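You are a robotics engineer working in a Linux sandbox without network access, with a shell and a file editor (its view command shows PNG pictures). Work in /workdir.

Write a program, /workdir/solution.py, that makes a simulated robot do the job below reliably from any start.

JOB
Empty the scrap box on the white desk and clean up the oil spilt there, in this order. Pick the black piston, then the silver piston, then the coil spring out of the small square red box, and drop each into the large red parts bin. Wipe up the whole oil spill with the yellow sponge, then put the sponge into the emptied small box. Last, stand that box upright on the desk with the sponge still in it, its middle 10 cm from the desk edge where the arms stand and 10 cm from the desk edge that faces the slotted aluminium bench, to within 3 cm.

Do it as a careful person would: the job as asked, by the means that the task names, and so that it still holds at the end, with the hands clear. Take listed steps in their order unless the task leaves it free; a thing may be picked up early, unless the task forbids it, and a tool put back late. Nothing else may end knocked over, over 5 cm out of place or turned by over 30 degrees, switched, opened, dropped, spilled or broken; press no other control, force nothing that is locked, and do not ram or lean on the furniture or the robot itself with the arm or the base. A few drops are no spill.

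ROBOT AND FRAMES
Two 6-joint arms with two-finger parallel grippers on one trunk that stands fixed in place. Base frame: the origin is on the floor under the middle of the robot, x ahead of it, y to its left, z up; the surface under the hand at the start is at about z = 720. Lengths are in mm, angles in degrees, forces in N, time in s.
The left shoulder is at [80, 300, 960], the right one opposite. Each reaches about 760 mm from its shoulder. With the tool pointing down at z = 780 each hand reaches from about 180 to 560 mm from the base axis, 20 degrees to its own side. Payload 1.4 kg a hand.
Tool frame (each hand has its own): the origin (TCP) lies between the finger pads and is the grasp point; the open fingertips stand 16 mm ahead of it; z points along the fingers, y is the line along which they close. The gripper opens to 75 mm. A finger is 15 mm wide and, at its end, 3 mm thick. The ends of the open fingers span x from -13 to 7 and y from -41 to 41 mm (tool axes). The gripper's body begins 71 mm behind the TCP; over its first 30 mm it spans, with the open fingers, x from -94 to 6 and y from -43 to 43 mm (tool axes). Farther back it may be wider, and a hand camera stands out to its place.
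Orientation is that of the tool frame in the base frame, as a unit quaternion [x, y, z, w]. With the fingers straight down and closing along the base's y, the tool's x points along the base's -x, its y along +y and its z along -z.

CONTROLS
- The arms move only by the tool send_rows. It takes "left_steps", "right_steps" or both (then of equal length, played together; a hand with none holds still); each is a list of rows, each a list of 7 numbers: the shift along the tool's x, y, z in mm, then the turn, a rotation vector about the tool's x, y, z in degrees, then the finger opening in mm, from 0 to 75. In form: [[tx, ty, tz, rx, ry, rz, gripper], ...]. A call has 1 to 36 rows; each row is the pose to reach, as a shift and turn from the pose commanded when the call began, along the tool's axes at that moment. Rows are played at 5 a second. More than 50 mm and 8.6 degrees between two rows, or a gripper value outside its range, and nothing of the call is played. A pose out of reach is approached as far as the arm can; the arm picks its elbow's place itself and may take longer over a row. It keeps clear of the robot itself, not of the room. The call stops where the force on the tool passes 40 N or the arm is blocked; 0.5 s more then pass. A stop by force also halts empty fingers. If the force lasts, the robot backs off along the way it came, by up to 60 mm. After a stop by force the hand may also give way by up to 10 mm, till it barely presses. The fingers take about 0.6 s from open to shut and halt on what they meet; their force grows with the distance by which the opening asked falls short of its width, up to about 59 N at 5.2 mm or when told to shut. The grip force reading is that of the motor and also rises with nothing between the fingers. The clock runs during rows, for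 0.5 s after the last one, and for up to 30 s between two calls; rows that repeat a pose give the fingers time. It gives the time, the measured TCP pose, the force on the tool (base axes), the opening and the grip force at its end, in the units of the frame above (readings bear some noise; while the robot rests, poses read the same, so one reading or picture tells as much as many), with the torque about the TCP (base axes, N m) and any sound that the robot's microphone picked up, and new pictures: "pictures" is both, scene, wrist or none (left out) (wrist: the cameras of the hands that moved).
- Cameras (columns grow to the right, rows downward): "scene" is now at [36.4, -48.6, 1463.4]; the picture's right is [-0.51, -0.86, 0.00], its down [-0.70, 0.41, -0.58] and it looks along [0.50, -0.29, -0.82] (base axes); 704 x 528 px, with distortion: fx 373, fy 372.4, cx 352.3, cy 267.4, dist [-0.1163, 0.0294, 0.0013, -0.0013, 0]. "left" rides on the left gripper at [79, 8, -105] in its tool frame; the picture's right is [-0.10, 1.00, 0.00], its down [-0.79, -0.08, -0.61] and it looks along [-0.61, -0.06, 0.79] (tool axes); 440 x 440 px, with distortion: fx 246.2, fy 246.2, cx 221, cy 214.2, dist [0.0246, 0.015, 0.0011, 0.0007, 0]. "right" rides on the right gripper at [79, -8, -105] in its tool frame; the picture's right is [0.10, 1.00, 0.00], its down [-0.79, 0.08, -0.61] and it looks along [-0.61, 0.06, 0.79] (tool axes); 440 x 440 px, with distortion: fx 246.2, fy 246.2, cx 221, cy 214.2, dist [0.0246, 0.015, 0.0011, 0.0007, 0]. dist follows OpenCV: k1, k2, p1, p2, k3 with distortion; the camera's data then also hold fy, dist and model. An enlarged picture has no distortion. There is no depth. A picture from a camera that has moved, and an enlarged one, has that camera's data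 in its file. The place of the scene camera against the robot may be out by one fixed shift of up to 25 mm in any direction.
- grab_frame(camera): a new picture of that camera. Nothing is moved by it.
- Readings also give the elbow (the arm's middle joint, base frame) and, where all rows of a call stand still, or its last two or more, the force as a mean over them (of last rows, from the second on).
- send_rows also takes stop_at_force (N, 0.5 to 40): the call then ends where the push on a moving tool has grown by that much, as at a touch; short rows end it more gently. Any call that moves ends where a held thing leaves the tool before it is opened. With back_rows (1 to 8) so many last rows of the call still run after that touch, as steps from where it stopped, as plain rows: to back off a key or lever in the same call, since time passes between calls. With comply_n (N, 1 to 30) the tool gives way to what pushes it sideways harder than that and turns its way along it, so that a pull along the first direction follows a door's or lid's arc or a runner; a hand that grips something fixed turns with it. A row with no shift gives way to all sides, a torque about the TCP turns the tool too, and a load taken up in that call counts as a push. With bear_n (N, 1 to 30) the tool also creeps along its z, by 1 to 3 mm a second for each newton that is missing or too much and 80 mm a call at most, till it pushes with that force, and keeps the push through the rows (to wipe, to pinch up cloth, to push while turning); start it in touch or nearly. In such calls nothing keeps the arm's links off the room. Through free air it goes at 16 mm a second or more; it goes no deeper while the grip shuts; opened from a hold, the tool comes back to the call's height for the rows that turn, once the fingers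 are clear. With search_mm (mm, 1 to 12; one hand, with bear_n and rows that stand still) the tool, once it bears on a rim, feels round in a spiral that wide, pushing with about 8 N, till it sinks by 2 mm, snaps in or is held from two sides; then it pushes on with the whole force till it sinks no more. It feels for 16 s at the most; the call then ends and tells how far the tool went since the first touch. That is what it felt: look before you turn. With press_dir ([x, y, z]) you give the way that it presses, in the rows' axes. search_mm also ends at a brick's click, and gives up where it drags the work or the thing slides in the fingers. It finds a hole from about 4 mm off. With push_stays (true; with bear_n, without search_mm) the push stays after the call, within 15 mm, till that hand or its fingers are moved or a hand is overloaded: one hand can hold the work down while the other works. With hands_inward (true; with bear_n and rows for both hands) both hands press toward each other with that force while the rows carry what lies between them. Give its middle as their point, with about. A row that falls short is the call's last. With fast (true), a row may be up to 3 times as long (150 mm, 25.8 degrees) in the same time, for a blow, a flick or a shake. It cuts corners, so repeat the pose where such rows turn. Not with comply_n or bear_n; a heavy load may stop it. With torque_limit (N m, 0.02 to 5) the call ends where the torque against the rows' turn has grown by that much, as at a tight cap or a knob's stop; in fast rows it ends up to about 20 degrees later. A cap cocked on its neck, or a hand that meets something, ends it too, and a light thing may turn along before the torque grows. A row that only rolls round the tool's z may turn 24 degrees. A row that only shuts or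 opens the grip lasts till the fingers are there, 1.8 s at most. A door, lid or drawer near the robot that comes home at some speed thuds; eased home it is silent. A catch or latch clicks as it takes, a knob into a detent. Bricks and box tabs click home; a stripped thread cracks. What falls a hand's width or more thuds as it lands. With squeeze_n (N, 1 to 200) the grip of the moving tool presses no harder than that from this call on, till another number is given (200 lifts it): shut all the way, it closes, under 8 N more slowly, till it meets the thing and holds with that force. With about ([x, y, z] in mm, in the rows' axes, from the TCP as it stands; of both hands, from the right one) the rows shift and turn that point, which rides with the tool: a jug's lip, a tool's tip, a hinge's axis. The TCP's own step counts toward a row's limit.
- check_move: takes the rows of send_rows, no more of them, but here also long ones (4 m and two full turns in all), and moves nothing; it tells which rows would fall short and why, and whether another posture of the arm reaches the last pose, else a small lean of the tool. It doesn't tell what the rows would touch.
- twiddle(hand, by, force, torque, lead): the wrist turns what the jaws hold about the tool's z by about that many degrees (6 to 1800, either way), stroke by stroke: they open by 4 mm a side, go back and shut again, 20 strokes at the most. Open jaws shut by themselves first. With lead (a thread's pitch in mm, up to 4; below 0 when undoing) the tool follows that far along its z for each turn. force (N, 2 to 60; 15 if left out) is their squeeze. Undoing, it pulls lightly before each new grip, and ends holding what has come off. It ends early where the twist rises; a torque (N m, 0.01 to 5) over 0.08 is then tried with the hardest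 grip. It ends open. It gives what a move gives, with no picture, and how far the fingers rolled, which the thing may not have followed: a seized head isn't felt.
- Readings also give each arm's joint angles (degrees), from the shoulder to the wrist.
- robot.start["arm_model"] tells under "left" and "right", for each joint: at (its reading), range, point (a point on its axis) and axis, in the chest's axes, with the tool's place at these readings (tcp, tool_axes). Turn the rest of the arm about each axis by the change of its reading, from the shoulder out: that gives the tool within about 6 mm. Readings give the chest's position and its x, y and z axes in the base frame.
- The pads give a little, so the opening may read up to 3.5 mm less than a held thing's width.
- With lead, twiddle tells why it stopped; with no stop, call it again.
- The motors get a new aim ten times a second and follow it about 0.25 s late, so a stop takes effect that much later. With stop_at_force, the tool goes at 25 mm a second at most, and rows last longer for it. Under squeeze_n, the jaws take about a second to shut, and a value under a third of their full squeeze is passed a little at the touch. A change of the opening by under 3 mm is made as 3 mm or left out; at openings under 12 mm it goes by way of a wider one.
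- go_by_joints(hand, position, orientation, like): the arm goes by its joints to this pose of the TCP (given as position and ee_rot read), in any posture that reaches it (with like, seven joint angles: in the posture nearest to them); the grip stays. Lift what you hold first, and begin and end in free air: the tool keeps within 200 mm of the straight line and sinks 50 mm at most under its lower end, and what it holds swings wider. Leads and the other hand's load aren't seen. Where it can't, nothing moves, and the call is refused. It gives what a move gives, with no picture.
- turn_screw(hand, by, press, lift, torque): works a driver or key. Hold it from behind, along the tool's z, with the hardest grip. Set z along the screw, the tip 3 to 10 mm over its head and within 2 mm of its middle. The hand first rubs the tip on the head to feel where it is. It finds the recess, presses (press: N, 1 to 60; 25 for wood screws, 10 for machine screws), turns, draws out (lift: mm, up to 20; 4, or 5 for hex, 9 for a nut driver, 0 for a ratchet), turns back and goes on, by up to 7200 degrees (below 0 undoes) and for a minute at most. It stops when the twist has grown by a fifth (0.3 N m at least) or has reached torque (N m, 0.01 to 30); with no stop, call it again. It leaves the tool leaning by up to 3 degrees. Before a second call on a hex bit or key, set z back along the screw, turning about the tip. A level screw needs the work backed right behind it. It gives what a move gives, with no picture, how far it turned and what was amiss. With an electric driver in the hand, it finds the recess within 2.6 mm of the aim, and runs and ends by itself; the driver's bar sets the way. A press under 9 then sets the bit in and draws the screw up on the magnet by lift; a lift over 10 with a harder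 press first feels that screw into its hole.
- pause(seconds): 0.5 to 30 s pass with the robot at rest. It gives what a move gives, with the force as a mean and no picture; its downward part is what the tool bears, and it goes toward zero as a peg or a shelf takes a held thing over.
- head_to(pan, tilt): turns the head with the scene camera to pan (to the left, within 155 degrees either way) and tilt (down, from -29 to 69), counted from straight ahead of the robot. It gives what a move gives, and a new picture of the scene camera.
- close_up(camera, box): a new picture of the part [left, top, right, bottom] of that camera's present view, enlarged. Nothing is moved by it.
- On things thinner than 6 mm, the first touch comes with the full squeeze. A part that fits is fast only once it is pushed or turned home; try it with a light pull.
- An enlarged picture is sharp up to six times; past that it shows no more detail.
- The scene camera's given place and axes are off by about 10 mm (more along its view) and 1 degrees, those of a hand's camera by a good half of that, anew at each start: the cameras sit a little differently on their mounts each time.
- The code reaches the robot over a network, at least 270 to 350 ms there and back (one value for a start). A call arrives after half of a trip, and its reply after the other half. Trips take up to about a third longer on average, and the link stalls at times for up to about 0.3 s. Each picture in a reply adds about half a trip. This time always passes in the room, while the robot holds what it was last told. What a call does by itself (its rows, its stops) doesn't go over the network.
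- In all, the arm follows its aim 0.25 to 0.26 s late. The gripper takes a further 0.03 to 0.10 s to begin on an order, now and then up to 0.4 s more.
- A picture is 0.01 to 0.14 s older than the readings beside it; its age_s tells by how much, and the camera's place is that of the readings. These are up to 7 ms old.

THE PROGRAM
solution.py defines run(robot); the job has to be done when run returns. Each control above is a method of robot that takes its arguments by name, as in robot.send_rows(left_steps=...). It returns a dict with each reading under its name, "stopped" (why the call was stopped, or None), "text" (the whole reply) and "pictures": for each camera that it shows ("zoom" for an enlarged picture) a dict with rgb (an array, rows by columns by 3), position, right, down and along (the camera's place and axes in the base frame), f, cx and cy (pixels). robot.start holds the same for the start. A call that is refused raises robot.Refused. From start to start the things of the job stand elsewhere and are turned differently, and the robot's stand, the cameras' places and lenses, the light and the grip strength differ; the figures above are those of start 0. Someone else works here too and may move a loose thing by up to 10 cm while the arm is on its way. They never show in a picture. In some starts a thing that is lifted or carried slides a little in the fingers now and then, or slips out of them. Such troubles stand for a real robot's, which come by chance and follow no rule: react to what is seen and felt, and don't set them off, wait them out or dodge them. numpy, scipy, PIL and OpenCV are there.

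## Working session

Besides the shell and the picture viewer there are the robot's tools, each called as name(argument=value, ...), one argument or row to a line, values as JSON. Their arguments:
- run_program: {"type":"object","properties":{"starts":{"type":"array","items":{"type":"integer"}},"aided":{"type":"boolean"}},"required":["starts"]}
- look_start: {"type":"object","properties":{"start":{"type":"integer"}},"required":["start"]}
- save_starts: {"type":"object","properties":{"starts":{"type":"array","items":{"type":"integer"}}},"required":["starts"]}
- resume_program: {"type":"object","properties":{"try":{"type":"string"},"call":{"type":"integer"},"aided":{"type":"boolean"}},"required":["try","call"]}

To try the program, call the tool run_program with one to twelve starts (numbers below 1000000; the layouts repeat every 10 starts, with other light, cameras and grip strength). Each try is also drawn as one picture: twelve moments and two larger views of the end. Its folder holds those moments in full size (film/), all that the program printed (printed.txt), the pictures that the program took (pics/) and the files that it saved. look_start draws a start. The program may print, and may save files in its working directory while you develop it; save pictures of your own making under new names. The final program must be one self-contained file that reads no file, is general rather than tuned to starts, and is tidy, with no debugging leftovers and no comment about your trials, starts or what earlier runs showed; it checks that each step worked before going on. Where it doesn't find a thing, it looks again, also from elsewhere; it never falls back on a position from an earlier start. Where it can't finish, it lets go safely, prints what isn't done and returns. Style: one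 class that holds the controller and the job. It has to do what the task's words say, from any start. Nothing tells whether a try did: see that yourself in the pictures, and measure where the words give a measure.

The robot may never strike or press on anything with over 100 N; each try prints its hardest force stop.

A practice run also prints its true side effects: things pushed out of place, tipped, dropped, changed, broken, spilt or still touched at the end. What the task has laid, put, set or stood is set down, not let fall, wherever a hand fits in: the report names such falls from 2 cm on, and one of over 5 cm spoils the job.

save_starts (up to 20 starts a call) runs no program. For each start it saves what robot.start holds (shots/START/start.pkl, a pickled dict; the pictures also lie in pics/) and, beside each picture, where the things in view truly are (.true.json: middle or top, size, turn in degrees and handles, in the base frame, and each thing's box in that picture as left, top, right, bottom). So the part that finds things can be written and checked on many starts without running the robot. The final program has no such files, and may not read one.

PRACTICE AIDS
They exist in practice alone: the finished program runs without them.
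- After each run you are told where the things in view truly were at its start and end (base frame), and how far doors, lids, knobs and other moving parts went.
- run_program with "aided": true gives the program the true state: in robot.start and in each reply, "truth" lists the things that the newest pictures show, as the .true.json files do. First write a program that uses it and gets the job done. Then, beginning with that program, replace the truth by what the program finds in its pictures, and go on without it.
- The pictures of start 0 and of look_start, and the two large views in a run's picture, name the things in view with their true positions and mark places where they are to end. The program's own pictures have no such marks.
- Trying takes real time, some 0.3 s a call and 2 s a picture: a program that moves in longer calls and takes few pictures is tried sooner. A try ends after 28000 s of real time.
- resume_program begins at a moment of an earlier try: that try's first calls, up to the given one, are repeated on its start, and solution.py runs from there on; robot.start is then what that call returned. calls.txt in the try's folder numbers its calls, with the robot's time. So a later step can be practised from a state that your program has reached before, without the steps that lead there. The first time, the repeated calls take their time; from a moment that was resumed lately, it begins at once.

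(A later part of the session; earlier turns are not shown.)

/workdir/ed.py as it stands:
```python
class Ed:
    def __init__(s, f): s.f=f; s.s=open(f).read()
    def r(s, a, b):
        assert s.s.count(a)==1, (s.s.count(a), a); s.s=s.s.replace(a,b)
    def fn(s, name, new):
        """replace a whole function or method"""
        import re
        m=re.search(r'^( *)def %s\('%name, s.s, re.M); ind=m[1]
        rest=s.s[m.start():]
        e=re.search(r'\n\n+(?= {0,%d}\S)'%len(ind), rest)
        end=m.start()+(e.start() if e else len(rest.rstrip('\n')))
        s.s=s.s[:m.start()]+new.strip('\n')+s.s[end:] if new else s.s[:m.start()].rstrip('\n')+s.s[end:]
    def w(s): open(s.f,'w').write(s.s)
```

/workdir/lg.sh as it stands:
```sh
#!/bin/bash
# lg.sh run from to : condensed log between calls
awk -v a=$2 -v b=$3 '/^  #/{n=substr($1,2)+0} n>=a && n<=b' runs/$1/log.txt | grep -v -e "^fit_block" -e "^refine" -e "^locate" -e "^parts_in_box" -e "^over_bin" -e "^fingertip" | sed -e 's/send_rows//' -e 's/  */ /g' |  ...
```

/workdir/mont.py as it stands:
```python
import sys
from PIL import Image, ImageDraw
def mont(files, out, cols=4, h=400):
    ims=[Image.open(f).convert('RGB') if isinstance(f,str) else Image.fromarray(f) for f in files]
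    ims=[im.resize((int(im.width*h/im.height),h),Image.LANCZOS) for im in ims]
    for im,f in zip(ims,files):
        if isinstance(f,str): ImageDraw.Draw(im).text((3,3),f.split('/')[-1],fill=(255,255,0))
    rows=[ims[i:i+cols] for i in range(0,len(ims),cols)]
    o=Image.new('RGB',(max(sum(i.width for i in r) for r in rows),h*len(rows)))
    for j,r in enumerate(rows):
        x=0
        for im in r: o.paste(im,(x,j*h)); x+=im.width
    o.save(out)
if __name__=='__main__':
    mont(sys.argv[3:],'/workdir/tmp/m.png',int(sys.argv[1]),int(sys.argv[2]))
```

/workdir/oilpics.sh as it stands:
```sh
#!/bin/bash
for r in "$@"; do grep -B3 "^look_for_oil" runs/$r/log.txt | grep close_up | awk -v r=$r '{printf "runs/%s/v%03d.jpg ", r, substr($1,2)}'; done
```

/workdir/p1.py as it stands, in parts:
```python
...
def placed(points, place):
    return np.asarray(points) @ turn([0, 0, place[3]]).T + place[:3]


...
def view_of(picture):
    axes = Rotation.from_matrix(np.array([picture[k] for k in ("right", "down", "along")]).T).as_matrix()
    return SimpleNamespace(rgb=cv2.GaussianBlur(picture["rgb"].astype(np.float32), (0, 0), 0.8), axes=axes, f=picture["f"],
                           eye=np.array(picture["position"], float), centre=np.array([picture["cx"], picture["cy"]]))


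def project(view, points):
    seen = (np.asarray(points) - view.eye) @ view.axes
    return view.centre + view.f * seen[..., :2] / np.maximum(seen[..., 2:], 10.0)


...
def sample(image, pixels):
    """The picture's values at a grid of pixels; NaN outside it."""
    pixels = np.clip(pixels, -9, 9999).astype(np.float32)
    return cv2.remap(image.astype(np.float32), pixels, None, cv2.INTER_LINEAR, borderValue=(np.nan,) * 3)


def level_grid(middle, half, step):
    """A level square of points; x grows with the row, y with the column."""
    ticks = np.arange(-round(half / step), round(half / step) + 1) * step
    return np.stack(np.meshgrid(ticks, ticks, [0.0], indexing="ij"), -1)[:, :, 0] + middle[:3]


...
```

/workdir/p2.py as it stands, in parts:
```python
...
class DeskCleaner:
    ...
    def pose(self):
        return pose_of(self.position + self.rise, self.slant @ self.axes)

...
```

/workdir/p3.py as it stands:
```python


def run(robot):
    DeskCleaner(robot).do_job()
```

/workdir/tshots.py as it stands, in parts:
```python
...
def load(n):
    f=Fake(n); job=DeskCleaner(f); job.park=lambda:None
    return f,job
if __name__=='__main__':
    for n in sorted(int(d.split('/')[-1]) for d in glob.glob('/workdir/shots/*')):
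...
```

View /workdir/runs/028_start152/film.png

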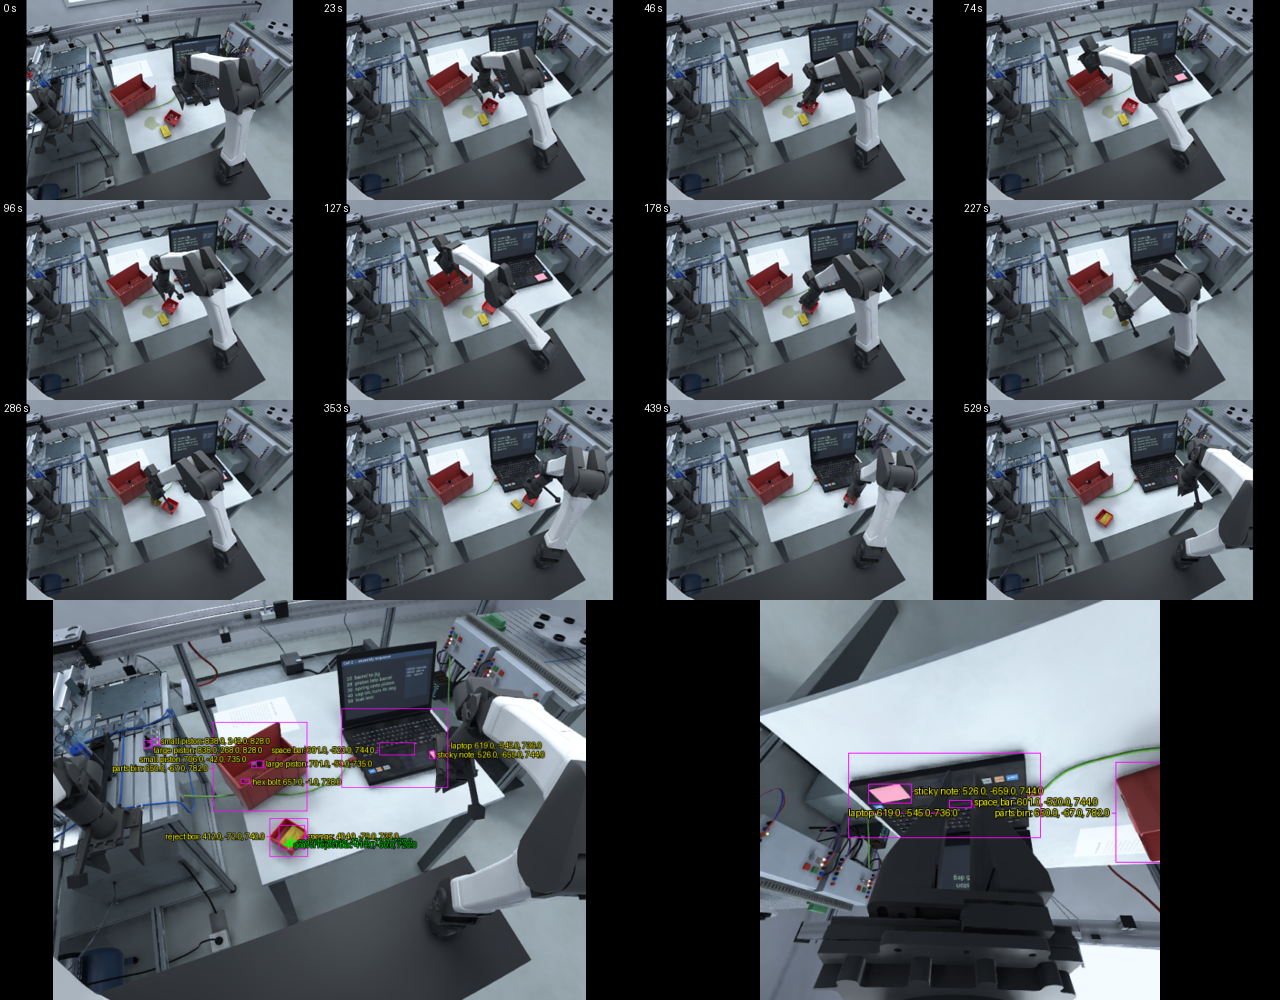

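```bash
cd /workdir && ./lg.sh 028_start152 126 205 190 | grep -v close_up
```

```text
 #126 [16] t=322.2 p=[454.8, -220.3, 806.5] F=[-4.4, -1.1, 0.5] w=51.8/0.1 
 move to [ 454.9 -219.6 801.9 10.3 0. 0. ] err [-0.1 -0.7 0.6 -0.2 0. -0.1] True
look_at([ 435.5 -232. 720. 38.7], 58, 0) -> True
see_box True [ 436.6 -231.5 720. 35.1] rise 2.5 slant [ 1.2 3.1 -0. ]
look_into_box() -> <view>
 #128 [2] t=326.2 p=[456.0, -220.6, 805.4] F=[-2.9, 0.0, -0.3] w=13.0/0.0 
 #129 [15] t=330.1 p=[411.8, -205.2, 786.2] F=[2.3, 0.6, -1.1] w=13.0/0.1 
 move to [ 412.2 -204.6 789.2 35.1 16. 0. ] err [-0.4 -0.6 -0.5 0.1 -0.3 0.1] True
see_box True [ 436. -230.2 720. 34.4] rise -1.3 slant [ 0.2 4.3 -0.1]
 #131 [8] t=333.2 p=[412.0, -203.9, 766.6] F=[-0.1, 0.2, 2.0] w=13.0/0.1 
 move to [ 411.9 -203. 765.2 34.4 16. 0. ] err [ 0.1 -0.9 0.2 -0.2 -0. -0. ] True
see_box True [ 435.9 -231.4 720. 34.2] rise -1.2 slant [ 0. 4.2 -0.1]
home_in([ 412.2 -204.6 757.2 35.1 16. 0. ], [ 436.6 -231.5 720. 35.1], fn, ([ 0. 0. 32. 0. 0. 0.], [0. 0. 8. 0. 0. 0.])) -> [ 411.9 -204.1 757.2 34.2 16. 0. ]
 #133 [8] t=336.4 p=[412.7, -204.2, 757.2] F=[0.0, -0.4, 1.8] w=13.0/0.0 
 move to [ 411.9 -204.1 757.2 34.2 16. 0. ] err [ 0.8 -0.1 -1.1 0.1 0. -0.1] True
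 #134 [2] t=337.8 p=[412.7, -204.2, 757.2] F=[-0.2, 0.3, 2.2] w=2.2/53.1 
take_hold(box, [ 435.9 -231.4 720. 34.2], <(24, 3)>) -> True
 #135 [8] t=340.3 p=[410.7, -204.6, 772.5] F=[1.1, 0.2, -2.5] w=2.2/53.1 
 TRUTH reject box [ 433. -238. 755. -144. 1.] -144.0
 INHAND reject box [ 6.7 -39.4 18. ]
 move to [ 412.7 -204.2 774. 34.3 16. -0.1] err [-2. -0.4 -2.7 0.1 -0.3 0.1] True
pick_box() -> True
free_spots() -> [[ 388.8 -619.8]
 [ 388.8 -599.8]
 [ 388.8 -499.8]]
plan_set_down([[ 388.8 -619.8]
 [ 388.8 -599.8]
 [ 388.8 -499.8]], [ 410.7 -204.6]) -> [ 368.3 -470.5 756. 28.7 16. -0.1]
 #136 [21] t=345.7 p=[368.7, -468.4, 774.3] F=[-2.2, 2.2, 0.5] w=2.2/53.1 
 TRUTH reject box [ 392. -489. 756. -150. 3.] -150.0
 INHAND reject box [ -3.5 -28.7 21.6]
 move to [ 368.3 -470.5 774. 28.7 16. -0.1] err [ 0.4 2.1 -0.9 0. -0. 0.5] True
 #137 [10] t=348.6 p=[372.9, -473.3, 759.3] F=[0.1, 0.4, 6.5] w=2.2/53.3 
 TRUTH reject box [ 397. -495. 742. -150. 4.] -150.0
 INHAND reject box [ -3.4 -29.6 21.5]
 move to [ 368.3 -470.5 752. 28.7 16. -0.1] err [ 4.6 -2.8 6.1 0.1 0.7 -0.9] True
 #138 [2] t=350.1 p=[371.0, -472.0, 756.3] F=[0.8, 0.4, 3.3] w=14.0/0.1 
 TRUTH reject box [ 397. -495. 740. -150. 0.] -150.0
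 #139 [10] t=353.0 p=[370.0, -471.2, 803.3] F=[0.3, 0.1, -2.4] w=14.0/0.1 
 move to [ 371. -472. 805.1 28.9 16.5 -0.6] err [-1. 0.8 -3. -0.1 -0.2 0.2] True
set_down([[ 388.8 -619.8]
 [ 388.8 -599.8]
 [ 388.8 -499.8]]) -> None
 #140 [17] t=357.3 p=[299.5, -419.2, 960.1] F=[-0.1, -0.7, -2.2] w=14.0/0.1 
 move to [ 300. -420. 960. -25. 15. 0.] err [-0.5 0.8 -1.1 0.3 0.3 0.3] True
sponge_in_box(<view>) -> False
survey() -> <view>
look_for_oil() -> 0.02
box_near_oil() -> False
 #143 [2] t=360.4 p=[299.5, -419.4, 960.3] F=[0.0, -0.5, -1.6] w=52.2/0.0 
 #144 [15] t=364.3 p=[387.2, -390.3, 799.0] F=[-3.0, 0.1, 1.4] w=52.2/0.0 
 move to [ 386.3 -391.5 798.4 14. 24. 0. ] err [ 0.9 1.2 -0.6 -0. 0.3 0.2] True
sight_sponge() -> [ 388.5 -400. 720. 13.2]
 #146 [7] t=367.3 p=[384.3, -401.3, 801.6] F=[0.5, 0.8, -1.6] w=52.2/0.1 
 move to [ 382.8 -401.3 798.4 13.2 24. 0. ] err [ 1.5 0. 0.5 0.2 0.2 -0.2] True
sight_sponge() -> [ 388.3 -402.3 720. 12.8]
 #148 [7] t=370.3 p=[382.0, -403.5, 801.2] F=[-0.9, 0.6, 0.4] w=52.2/0.0 
 move to [ 382.6 -403.6 798.4 12.8 24. 0. ] err [-0.6 0.1 0. -0.5 -0.2 0.2] True
 #149 [9] t=373.1 p=[381.9, -403.4, 768.1] F=[0.4, 0.5, 1.8] w=52.2/0.0 
 move to [ 382.6 -403.6 765.4 12.8 24. 0. ] err [-0.7 0.2 -0.1 0. -0.3 0.2] True
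sight_sponge() -> [ 388.4 -400.3 720. 12.9]
home_in([ 386.3 -391.5 743.4 14. 24. 0. ], [ 391.9 -390.1 720. 14. ], fn, ([ 0. 0. 55. 0. 0. 0.], [ 0. 0. 22. 0. 0. 0.])) -> [ 382.7 -401.6 743.4 12.9 24. 0. ]
 #151 [9] t=376.5 p=[381.1, -401.5, 745.0] F=[-0.2, -1.6, 2.3] w=52.2/0.2 
 move to [ 382.7 -401.6 743.4 12.9 24. 0. ] err [-1.6 0.1 -0.3 -0. -0.2 0.1] True
 #152 [2] t=378.2 p=[381.2, -401.5, 745.0] F=[-0.3, -0.8, 2.5] w=19.4/6.1 
take_hold(sponge, [ 388.4 -400.3 720. 12.9], <(24, 3)>) -> True
 #153 [8] t=380.7 p=[380.6, -401.2, 761.9] F=[0.2, -0.1, -3.0] w=19.4/5.5 
 TRUTH sponge [ 390. -394. 745. 0. 0.] 
 INHAND sponge [-1.7 5.2 19.9]
 move to [ 381.2 -401.5 761.1 12.9 23.8 0.1] err [-0.6 0.3 -1.1 -0.3 -0.1 0.2] True
sponge_in_hand() -> <(440, 440)>
pick_sponge() -> True
plan_strokes(-5) -> ((<(2, 6)>), [])
 #155 [19] t=386.2 p=[417.9, -137.6, 763.3] F=[-2.7, -2.2, 0.3] w=19.4/6.1 
 TRUTH sponge [ 426. -144. 745. 0. 0.] 
 INHAND sponge [ 3.8 -8.4 18.9]
 move to [ 419.5 -137.3 761.1 19.3 23.8 0.1] err [-1.6 -0.3 0.3 0.1 0.3 0.1] True
 #156 [14] t=389.8 p=[446.5, -194.8, 745.3] F=[-4.0, 0.8, 4.0] w=19.4/6.6 
 TRUTH sponge [ 454. -194. 731. 0. 0.] 
 INHAND sponge [ 0.6 -1.7 16.1]
 move to [ 442.3 -202.5 737.1 19.3 23.8 0.1] err [4.2 7.7 6.3 0.3 1.6 1. ] True
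 #157 [14] t=393.5 p=[418.0, -141.4, 758.9] F=[1.1, -1.3, -2.4] w=19.4/6.4 
 TRUTH sponge [ 426. -148. 741. 0. 0.] 
 INHAND sponge [ 3.5 -8.2 18.7]
 move to [ 419.5 -137.3 761.1 19.3 23.8 0.1] err [-1.5 -4.1 -4.1 -0.1 -0.8 -1. ] True
wipe() -> None
free_spots() -> <(9, 2)>
plan_set_down(<(9, 2)>, [ 380. -480.]) -> [ 381.6 -301.3 743.1 15. 23.8 0.1]
 #158 [14] t=397.3 p=[378.3, -301.3, 769.0] F=[0.7, 0.7, -1.2] w=19.4/6.0 
 TRUTH sponge [ 386. -298. 752. 0. 0.] 
 INHAND sponge [ 0.4 1.5 18.9]
 move to [ 381.6 -301.3 768.1 15. 23.8 0.1] err [-3.3 -0. -1. 0.1 -0.5 0. ] True
survey() -> <view>
look_for_oil() -> 0.00
wipe_up() -> None
sponge_in_hand() -> <(440, 440)>
sponge_sits_well() -> True
rim() -> <(208, 3)>
 #162 [21] t=404.7 p=[396.2, -482.7, 796.8] F=[0.4, 0.3, 1.8] w=19.4/5.9 
 TRUTH sponge [ 403. -480. 778. 0. 0.] 
 INHAND sponge [ 7.3 5.9 17.9]
 move to [ 395.5 -483.6 795.1 -58.2 23.8 0.1] err [ 0.7 0.9 -0.2 0.2 0.1 0.3] True
see_box True [ 393. -507.1 720. 28.5] rise -3.6 slant [3.8 4. 0.1]
 #164 [8] t=407.9 p=[388.7, -499.1, 797.8] F=[2.1, 0.8, -1.4] w=19.4/6.2 
 TRUTH sponge [ 396. -496. 778. 0. 0.] 
 INHAND sponge [ 8.9 7.3 18. ]
 move to [ 389.9 -500.4 795.1 -61.5 23.8 0.1] err [-1.2 1.3 -0.9 -0. -0.6 -0.1] True
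see_box True [ 393.9 -506.1 720. 28.2] rise -6.2 slant [4.4 3.8 0.1]
 #166 [7] t=410.8 p=[389.6, -499.1, 800.0] F=[0.1, -1.1, -2.9] w=19.4/5.5 
 TRUTH sponge [ 395. -499. 780. 0. 0.] 
 INHAND sponge [ 7.7 4.4 18.7]
 move to [ 390.8 -499.3 795.1 -61.8 23.8 0.1] err [-1.2 0.2 -1.3 -0.1 -0.3 -0.2] True
 #167 [10] t=413.6 p=[392.5, -499.9, 761.4] F=[0.0, -0.1, 2.2] w=19.4/5.9 
 TRUTH sponge [ 399. -500. 743. 0. 0.] 
 TRUTH reject box [ 400. -499. 740. -150. 0.] -150.0
 INHAND sponge [ 6.5 5.2 17.7]
 move to [ 390.8 -499.3 753.1 -61.8 23.8 0.1] err [ 1.7 -0.6 2.1 -0.3 0.2 0.2] True
see_box True [ 399. -509.8 720. 28.7] rise -5.9 slant [4.5 3.6 0.1]
 #169 [7] t=416.6 p=[397.5, -503.6, 759.1] F=[-3.4, 1.6, 0.5] w=19.4/6.0 
 TRUTH sponge [ 403. -503. 740. 0. 0.] 
 TRUTH reject box [ 403. -502. 740. -149. 0.] -149.0
 INHAND sponge [ 7.6 4.8 17.7]
 move to [ 395.9 -503.1 753.1 -61.3 23.8 0.1] err [ 1.6 -0.5 0.1 -0.1 0.1 -0.1] True
see_box True [ 401.2 -512.7 720. 29.5] rise -6.1 slant [4.5 3.5 0.1]
home_in([ 395.5 -483.6 747.1 -58.2 23.8 0.1], [ 398.9 -490.1 720. 31.8], fn, ([ 0. 0. 48. 0. 0. 0.], [0. 0. 6. 0. 0. 0.])) -> None
 #171 [8] t=419.7 p=[397.2, -503.8, 775.4] F=[0.7, -0.8, -1.4] w=19.4/6.1 
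 TRUTH sponge [ 404. -503. 756. 0. 0.] 
 INHAND sponge [ 7.5 6. 18.2]
 move to [ 396.5 -503.9 770.1 -61.4 23.8 0.1] err [ 0.7 0.1 -0.7 0.3 0.5 0.1] True
see_box True [ 401.9 -513. 720. 29.7] rise -7.0 slant [4.6 3.9 0.1]
 #173 [9] t=423.1 p=[396.6, -503.9, 811.4] F=[0.7, -0.6, -2.7] w=19.4/5.4 
 TRUTH sponge [ 403. -503. 792. 0. 0.] 
 INHAND sponge [ 7.7 5.7 18.1]
 move to [ 396.7 -504.1 805. -61.1 23.9 -0.1] err [-0.1 0.2 -0.6 0.1 -0.1 -0.2] True
leave_box() -> None
lower_into_box() -> None
free_spots() -> <(11, 2)>
plan_set_down(<(11, 2)>, [ 380. -480.]) -> [ 365.9 -393.1 743.1 -62.9 23.8 0.1]
 #174 [14] t=427.0 p=[366.0, -394.5, 775.3] F=[0.0, -1.4, 1.6] w=19.4/6.0 
 TRUTH sponge [ 370. -398. 758. 0. 0.] 
 INHAND sponge [ 4.4 1.4 17.5]
 move to [ 365.9 -393.1 768.1 -62.9 23.8 0.1] err [ 0.1 -1.4 0.2 0.1 0.3 0.2] True
survey() -> <view>
sponge_in_box(<view>) -> False
sponge_in_hand() -> <(440, 440)>
sponge_sits_well() -> True
rim() -> <(208, 3)>
 #177 [14] t=432.2 p=[403.6, -492.6, 803.4] F=[-0.3, 0.2, 2.3] w=19.4/5.5 
 TRUTH sponge [ 411. -491. 784. 0. 0.] 
 INHAND sponge [ 7.6 6.7 18.2]
 move to [ 403. -491.3 795.1 -58.3 23.8 0.1] err [ 0.6 -1.3 1.3 -0. 0.3 0.3] True
see_box True [ 402.2 -514.8 720. 28.7] rise -6.2 slant [2.9 2.3 0.1]
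 #179 [8] t=435.4 p=[400.0, -507.8, 801.4] F=[-3.4, 2.2, 1.0] w=19.4/5.8 
 TRUTH sponge [ 407. -505. 783. 0. 0.] 
 INHAND sponge [ 7.8 7.1 16.9]
 move to [ 399.1 -508.1 795.1 -61.3 23.8 0.1] err [0.9 0.3 0.1 0.2 0.3 0.4] True
see_box True [ 400.9 -513.9 720. 29.1] rise -5.4 slant [4.4 3.5 0.1]
 #181 [10] t=438.9 p=[398.9, -508.0, 759.7] F=[-0.6, 0.7, 2.6] w=19.4/5.9 
 TRUTH sponge [ 406. -507. 741. 0. 0.] 
 TRUTH reject box [ 406. -507. 740. -149. 0.] -149.0
 INHAND sponge [ 7. 6.3 17.7]
 move to [ 397.7 -507.3 753.1 -60.9 23.8 0.1] err [ 1.2 -0.7 1.2 -0. 0.2 0.2] True
see_box True [ 404.6 -517.6 720. 29.9] rise -6.1 slant [4.5 3.7 0.1]
 #183 [7] t=441.8 p=[402.7, -511.6, 759.9] F=[-3.2, 1.1, 1.1] w=19.4/6.0 
 TRUTH sponge [ 410. -509. 741. 0. 0.] 
 TRUTH reject box [ 409. -510. 740. -148. 0.] -148.0
 INHAND sponge [ 8.2 7.2 17.2]
 move to [ 401.4 -511. 753.1 -60.1 23.8 0.1] err [ 1.3 -0.6 0.8 -0.3 0.1 0.2] True
see_box True [ 406.3 -521.6 720. 30.1] rise -6.3 slant [4.4 3.7 0.1]
home_in([ 403. -491.3 747.1 -58.3 23.8 0.1], [ 406.4 -497.8 720. 31.7], fn, ([ 0. 0. 48. 0. 0. 0.], [0. 0. 6. 0. 0. 0.])) -> None
 #185 [8] t=444.9 p=[402.6, -511.2, 775.0] F=[0.9, 0.6, -2.2] w=19.4/5.7 
 TRUTH sponge [ 410. -509. 755. 0. 0.] 
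 INHAND sponge [ 8.3 7.2 18.4]
 move to [ 402.4 -512.1 770.6 -60.5 23.9 0.2] err [ 0.2 0.9 -2. 0.3 -0.3 -0.2] True
see_box True [ 405.8 -520.7 720. 30.5] rise -7.1 slant [4.6 4.1 0.1]
 #187 [9] t=448.2 p=[402.5, -510.7, 811.5] F=[0.5, -0.2, -2.6] w=19.4/5.3 
 TRUTH sponge [ 409. -509. 792. 0. 0.] 
 INHAND sponge [ 8. 6.1 18. ]
 move to [ 402. -511.7 805. -60.3 23.1 -0.2] err [ 0.5 1. -0.6 0. 0.1 -0. ] True
leave_box() -> None
lower_into_box() -> None
free_spots() -> <(9, 2)>
plan_set_down(<(9, 2)>, [ 380. -480.]) -> [ 405.9 -313. 743.1 -63.3 23.8 0.1]
 #188 [17] t=452.7 p=[407.6, -315.4, 775.5] F=[-1.0, -1.7, 1.8] w=19.4/5.7 
 TRUTH sponge [ 410. -324. 759. 0. 0.] 
 INHAND sponge [ 0.5 -2.3 18.6]
 move to [ 405.9 -313. 768.1 -63.3 23.8 0.1] err [ 1.7 -2.4 0.3 -0.4 0. 0.3] True
survey() -> <view>
sponge_in_box(<view>) -> False
sponge_in_hand() -> <(440, 440)>
sponge_sits_well() -> True
rim() -> <(208, 3)>
 #191 [16] t=458.4 p=[405.5, -499.5, 803.6] F=[0.6, 0.5, 2.3] w=19.4/6.0 
 TRUTH sponge [ 413. -498. 785. 0. 0.] 
 INHAND sponge [ 6.8 6.8 17.6]
 move to [ 406.6 -498.7 795.1 -56.5 23.8 0.1] err [-1.1 -0.8 1.4 -0. 0.1 -0.2] True
see_box True [ 405.7 -520.8 720. 30.1] rise -6.1 slant [2.9 3.1 0.1]
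 #193 [8] t=461.6 p=[401.8, -514.4, 801.1] F=[-4.1, 2.8, 1.1] w=19.4/5.9 
 TRUTH sponge [ 409. -512. 782. 0. 0.] 
 INHAND sponge [ 7.7 7. 17.8]
 move to [ 402.5 -514.2 795.1 -59.9 23.8 0.1] err [-0.7 -0.2 -0.1 -0.1 0. 0.1] True
see_box True [ 405.1 -520.5 720. 30.1] rise -6.0 slant [4.2 3.6 0.1]
 #195 [10] t=465.0 p=[402.8, -514.5, 761.0] F=[-0.5, -0.8, 2.2] w=19.4/5.9 
 TRUTH sponge [ 409. -513. 742. 0. 0.] 
 TRUTH reject box [ 410. -512. 740. -148. 0.] -148.0
 INHAND sponge [ 7.8 5.7 17.6]
 move to [ 401.8 -513.9 753.1 -59.9 23.8 0.1] err [ 1. -0.6 1.9 -0.4 -0.1 0.2] True
see_box True [ 409.1 -523. 720. 30.6] rise -6.3 slant [4.6 3.5 0.1]
 #197 [7] t=468.0 p=[404.5, -516.1, 758.5] F=[-3.0, 1.1, 0.8] w=19.4/5.7 
 TRUTH sponge [ 411. -515. 739. 0. 0.] 
 TRUTH reject box [ 412. -514. 740. -147. 0.] -147.0
 INHAND sponge [ 7.5 6. 18.2]
 move to [ 405.8 -516.5 753.1 -59.4 23.8 0.1] err [-1.3 0.4 -0.8 0.2 -0.1 -0.3] True
see_box True [ 410.7 -524.3 720. 31. ] rise -6.4 slant [4.5 3.6 0.1]
 #199 [7] t=471.0 p=[406.2, -518.0, 759.1] F=[-2.1, 1.6, 0.5] w=19.4/6.2 
 TRUTH sponge [ 413. -516. 740. 0. 0.] 
 INHAND sponge [ 7.9 6.6 17.6]
 move to [ 407.3 -517.7 753.1 -59. 23.8 0.1] err [-1.1 -0.3 -0.4 -0.1 0.1 -0.3] True
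home_in([ 406.6 -498.7 747.1 -56.5 23.8 0.1], [ 410.2 -505.1 720. 33.5], fn, ([ 0. 0. 48. 0. 0. 0.], [0. 0. 6. 0. 0. 0.])) -> [ 407.3 -517.7 747.1 -59. 23.8 0.1]
 #200 [2] t=472.5 p=[409.0, -519.2, 760.3] F=[-3.2, 1.9, 1.1] w=45.4/0.0 
 TRUTH sponge [ 413. -515. 735. 0. 0.] 
 TRUTH reject box [ 414. -515. 740. -147. 0.] -147.0
 #201 [8] t=474.9 p=[409.2, -519.7, 775.8] F=[1.0, 0.3, -2.3] w=45.4/0.1 
 move to [ 409. -519.2 770.9 -59. 24. 0.1] err [ 0.2 -0.5 -1.5 -0.2 -0.1 -0. ] True
see_box True [ 411.6 -526.8 720. 31.4] rise -7.3 slant [4.4 3.5 0.1]
 #203 [9] t=478.3 p=[408.5, -519.0, 811.5] F=[-0.4, -0.2, -2.3] w=45.4/0.0 
 move to [ 408.5 -520.1 805. -59.2 24.1 0.1] err [-0. 1.1 -0.8 0. -0.1 -0. ] True
leave_box() -> None
lower_into_box() -> None
 #204 [15] t=482.2 p=[299.7, -420.6, 967.4] F=[0.5, -1.1, -1.9] w=45.4/0.1 
 move to [ 300. -420. 960. -25. 15. 0.] err [-0.3 -0.6 0.1 -0.2 0.1 0.1] True
sponge_in_box(<view>) -> True
survey() -> <view>
sponge_in_box(<view>) -> True
pack_sponge() -> None
```

```bash
cd /workdir && python3 mont.py 4 300 $(./oilpics.sh 028_start152) runs/028_start152/v16[4-9].jpg runs/028_start152/v17[0-9].jpg; ls runs/028_start152 | grep "^v1[5-9]" | tr '\n' ' '
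```

```text
v150.jpg v150.pkl v154.jpg v154.pkl v159.jpg v159.pkl v160.jpg v160.pkl v161.jpg v161.pkl v163.jpg v163.pkl v165.jpg v165.pkl v168.jpg v168.pkl v170.jpg v170.pkl v172.jpg v172.pkl v175.jpg v175.pkl v176.jpg v176.pkl v178.jpg v178.pkl v180.jpg v180.pkl v182.jpg v182.pkl v184.jpg v184.pkl v186.jpg v186.pkl v189.jpg v189.pkl v190.jpg v190.pkl v192.jpg v192.pkl v194.jpg v194.pkl v196.jpg v196.pkl v198.jpg v198.pkl 
```

View /workdir/tmp/m.png

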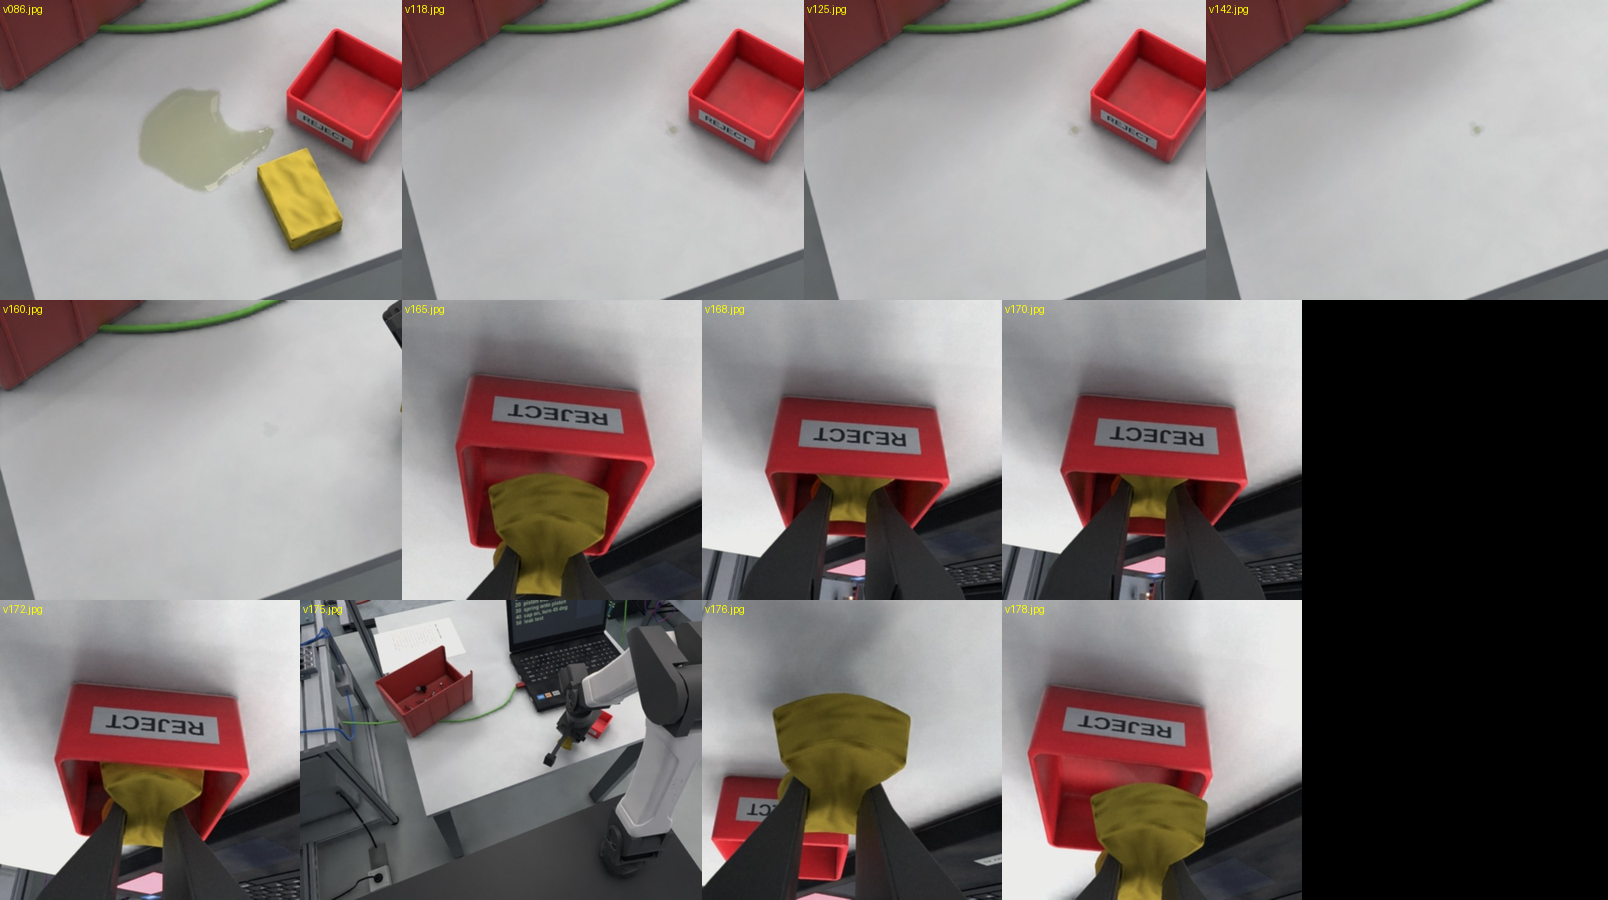

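```bash
cd /workdir && ls runs/028_start152 | grep "^v2" | tr '\n' ' '; sed -n 1,60p dev.py | grep -n "pkl" ; python3 - <<'E'
import pickle,numpy as np,cv2
exec(open('p1.py').read())
ims=[]
for n in (86,118,142,160,175,205,224):
    try: v=pickle.load(open(f'runs/028_start152/v{n:03d}.pkl','rb'))
    except Exception as e: print(n,e); continue
    if isinstance(v,dict):
        print(v.keys()); v=view_of(v) if 'right' in v else SimpleNamespace(**v)
    g=level_grid(np.array([440,-150,720.]),70,0.5)
    im=np.nan_to_num(sample(v.rgb,project(v,g)))
    m=np.median(im.reshape(-1,3),axis=0)
    im=((im-m)*5+170).clip(0,255).astype(np.uint8)[::-1,::-1].copy()
    cv2.putText(im,str(n),(5,20),0,0.6,(255,0,0),1)
    ims.append(im)
cv2.imwrite('tmp/m.png',np.hstack(ims)[...,::-1])
E
```

```text
v202.jpg v202.pkl v205.jpg v205.pkl v207.jpg v207.pkl v208.jpg v208.pkl v212.jpg v212.pkl v215.jpg v215.pkl v224.jpg v224.pkl 42:                pickle.dump(({**vars(r), 'rgb': r.rgb.astype('f2')}, state(a[0])), open(f'v{tap.n:03d}.pkl', 'wb'))
57:def restore(mod, tap, start, pkl):
59:    job = mod['DeskCleaner'](SimpleNamespace(start=pickle.load(open(f'/workdir/shots/{start % 10}/start.pkl', 'rb'))))
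60:    for x, v in pickle.load(open(pkl, 'rb'))[1].items():Traceback (most recent call last):
  File "<stdin>", line 10, in <module>
AttributeError: 'tuple' object has no attribute 'rgb'
```

View /workdir/tmp/m.png

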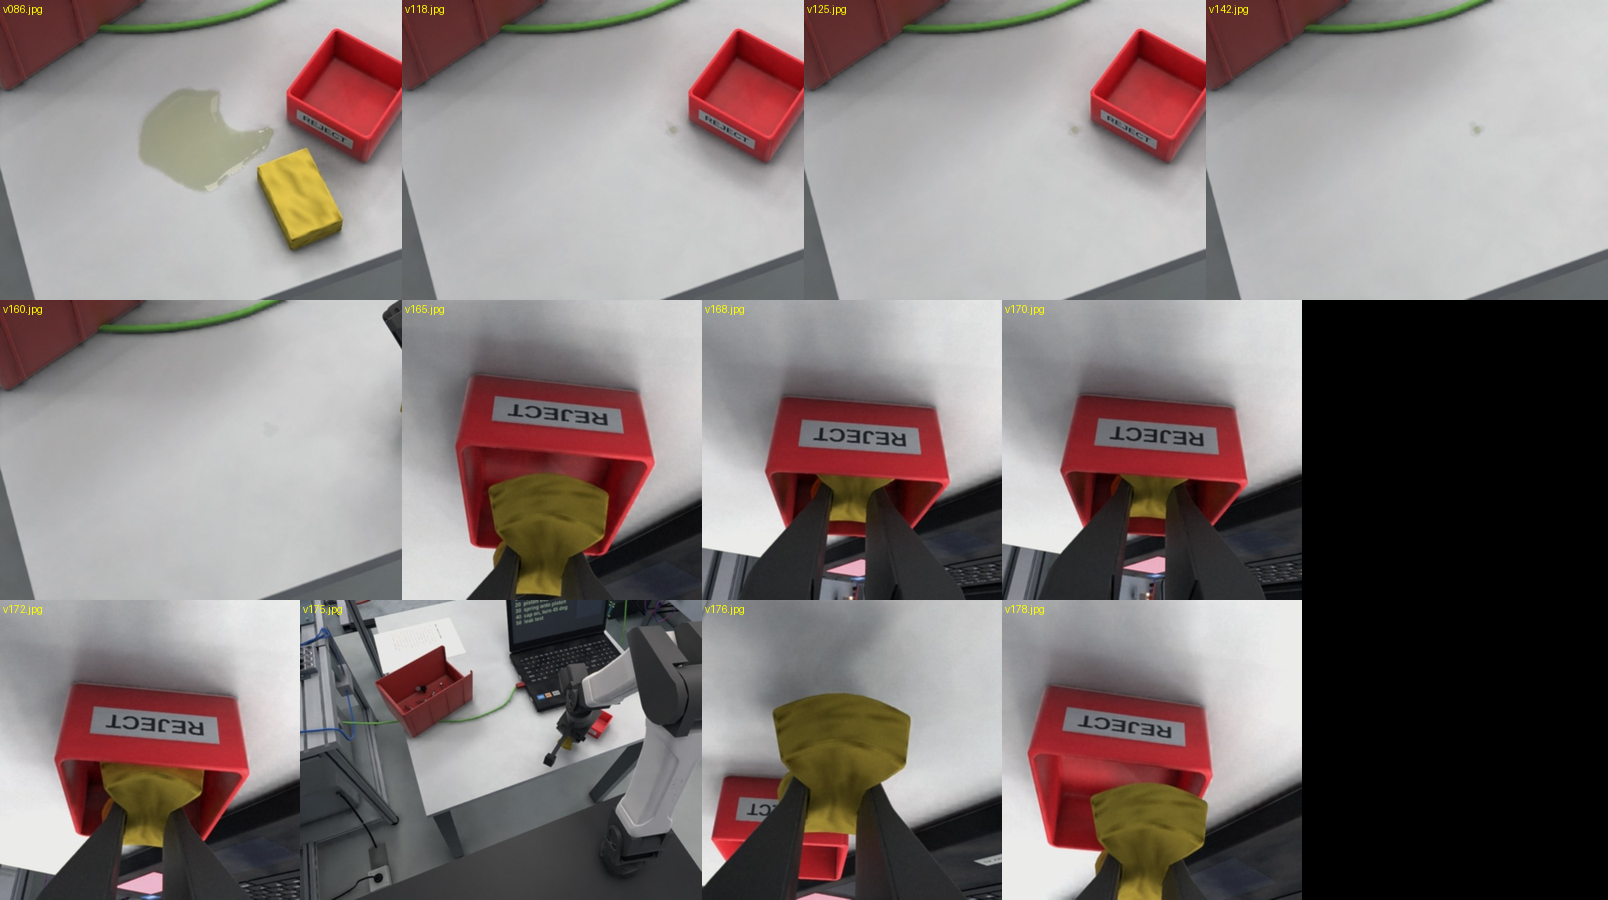

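```bash
cd /workdir && cat > tmp/faint.py <<'E'
import pickle,sys,numpy as np,cv2
exec(open('p1.py').read())
def flat(f,mid,half=70):
    v=SimpleNamespace(**pickle.load(open(f,'rb'))[0]); v.rgb=v.rgb.astype(np.float32)
    g=level_grid(np.array([*mid,720.]),half,half/140)
    im=np.nan_to_num(sample(v.rgb,project(v,g)))
    m=np.median(im.reshape(-1,3),axis=0)
    im=((im-m)*5+170).clip(0,255).astype(np.uint8)[::-1,::-1].copy()
    cv2.putText(im,f[9:-4],(5,20),0,0.6,(255,0,0),1)
    return im
if __name__=='__main__':
    cv2.imwrite('tmp/m.png',np.hstack([flat(f'runs/028_start152/v{n:03d}.pkl',(440,-150)) for n in (86,118,142,160,175,205)])[...,::-1])
E
python3 tmp/faint.py
```

```text
(no output)
```

View /workdir/tmp/m.png

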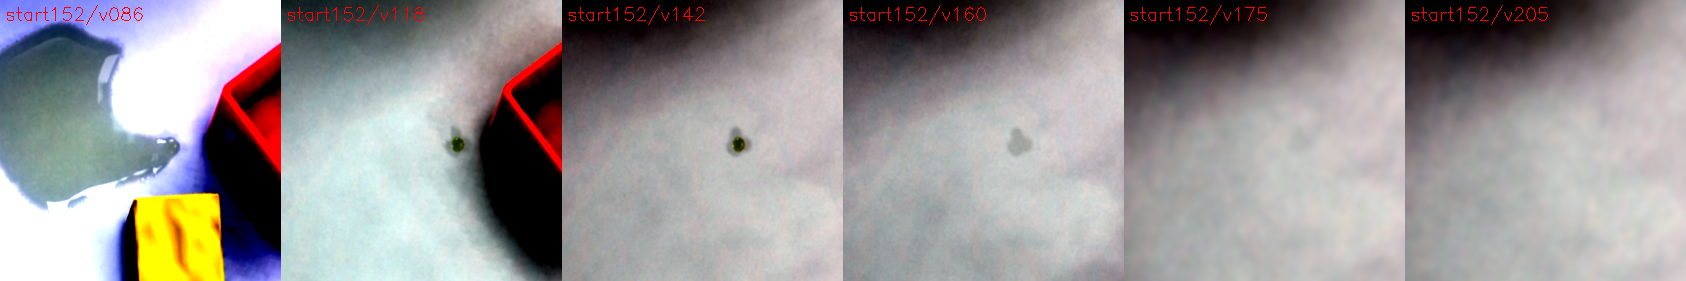

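```bash
cd /workdir && python3 - <<'E'
from ed import Ed
e=Ed('p2.py')
e.r('''                before, pose = pose, np.r_[placed(inside, place), place[3] + yaw, pose[4:]]''','''                anchor, before, pose = place, pose, np.r_[placed(inside, place), place[3] + yaw, pose[4:]]''')
e.w()
E
cat p1.py p2.py p3.py > solution.py; python3 -c "import solution"; grep -n "truth\|dev\.\|open(" solution.py; cp solution.py tmp/sol_v2.py
```

```text
(no output)
```

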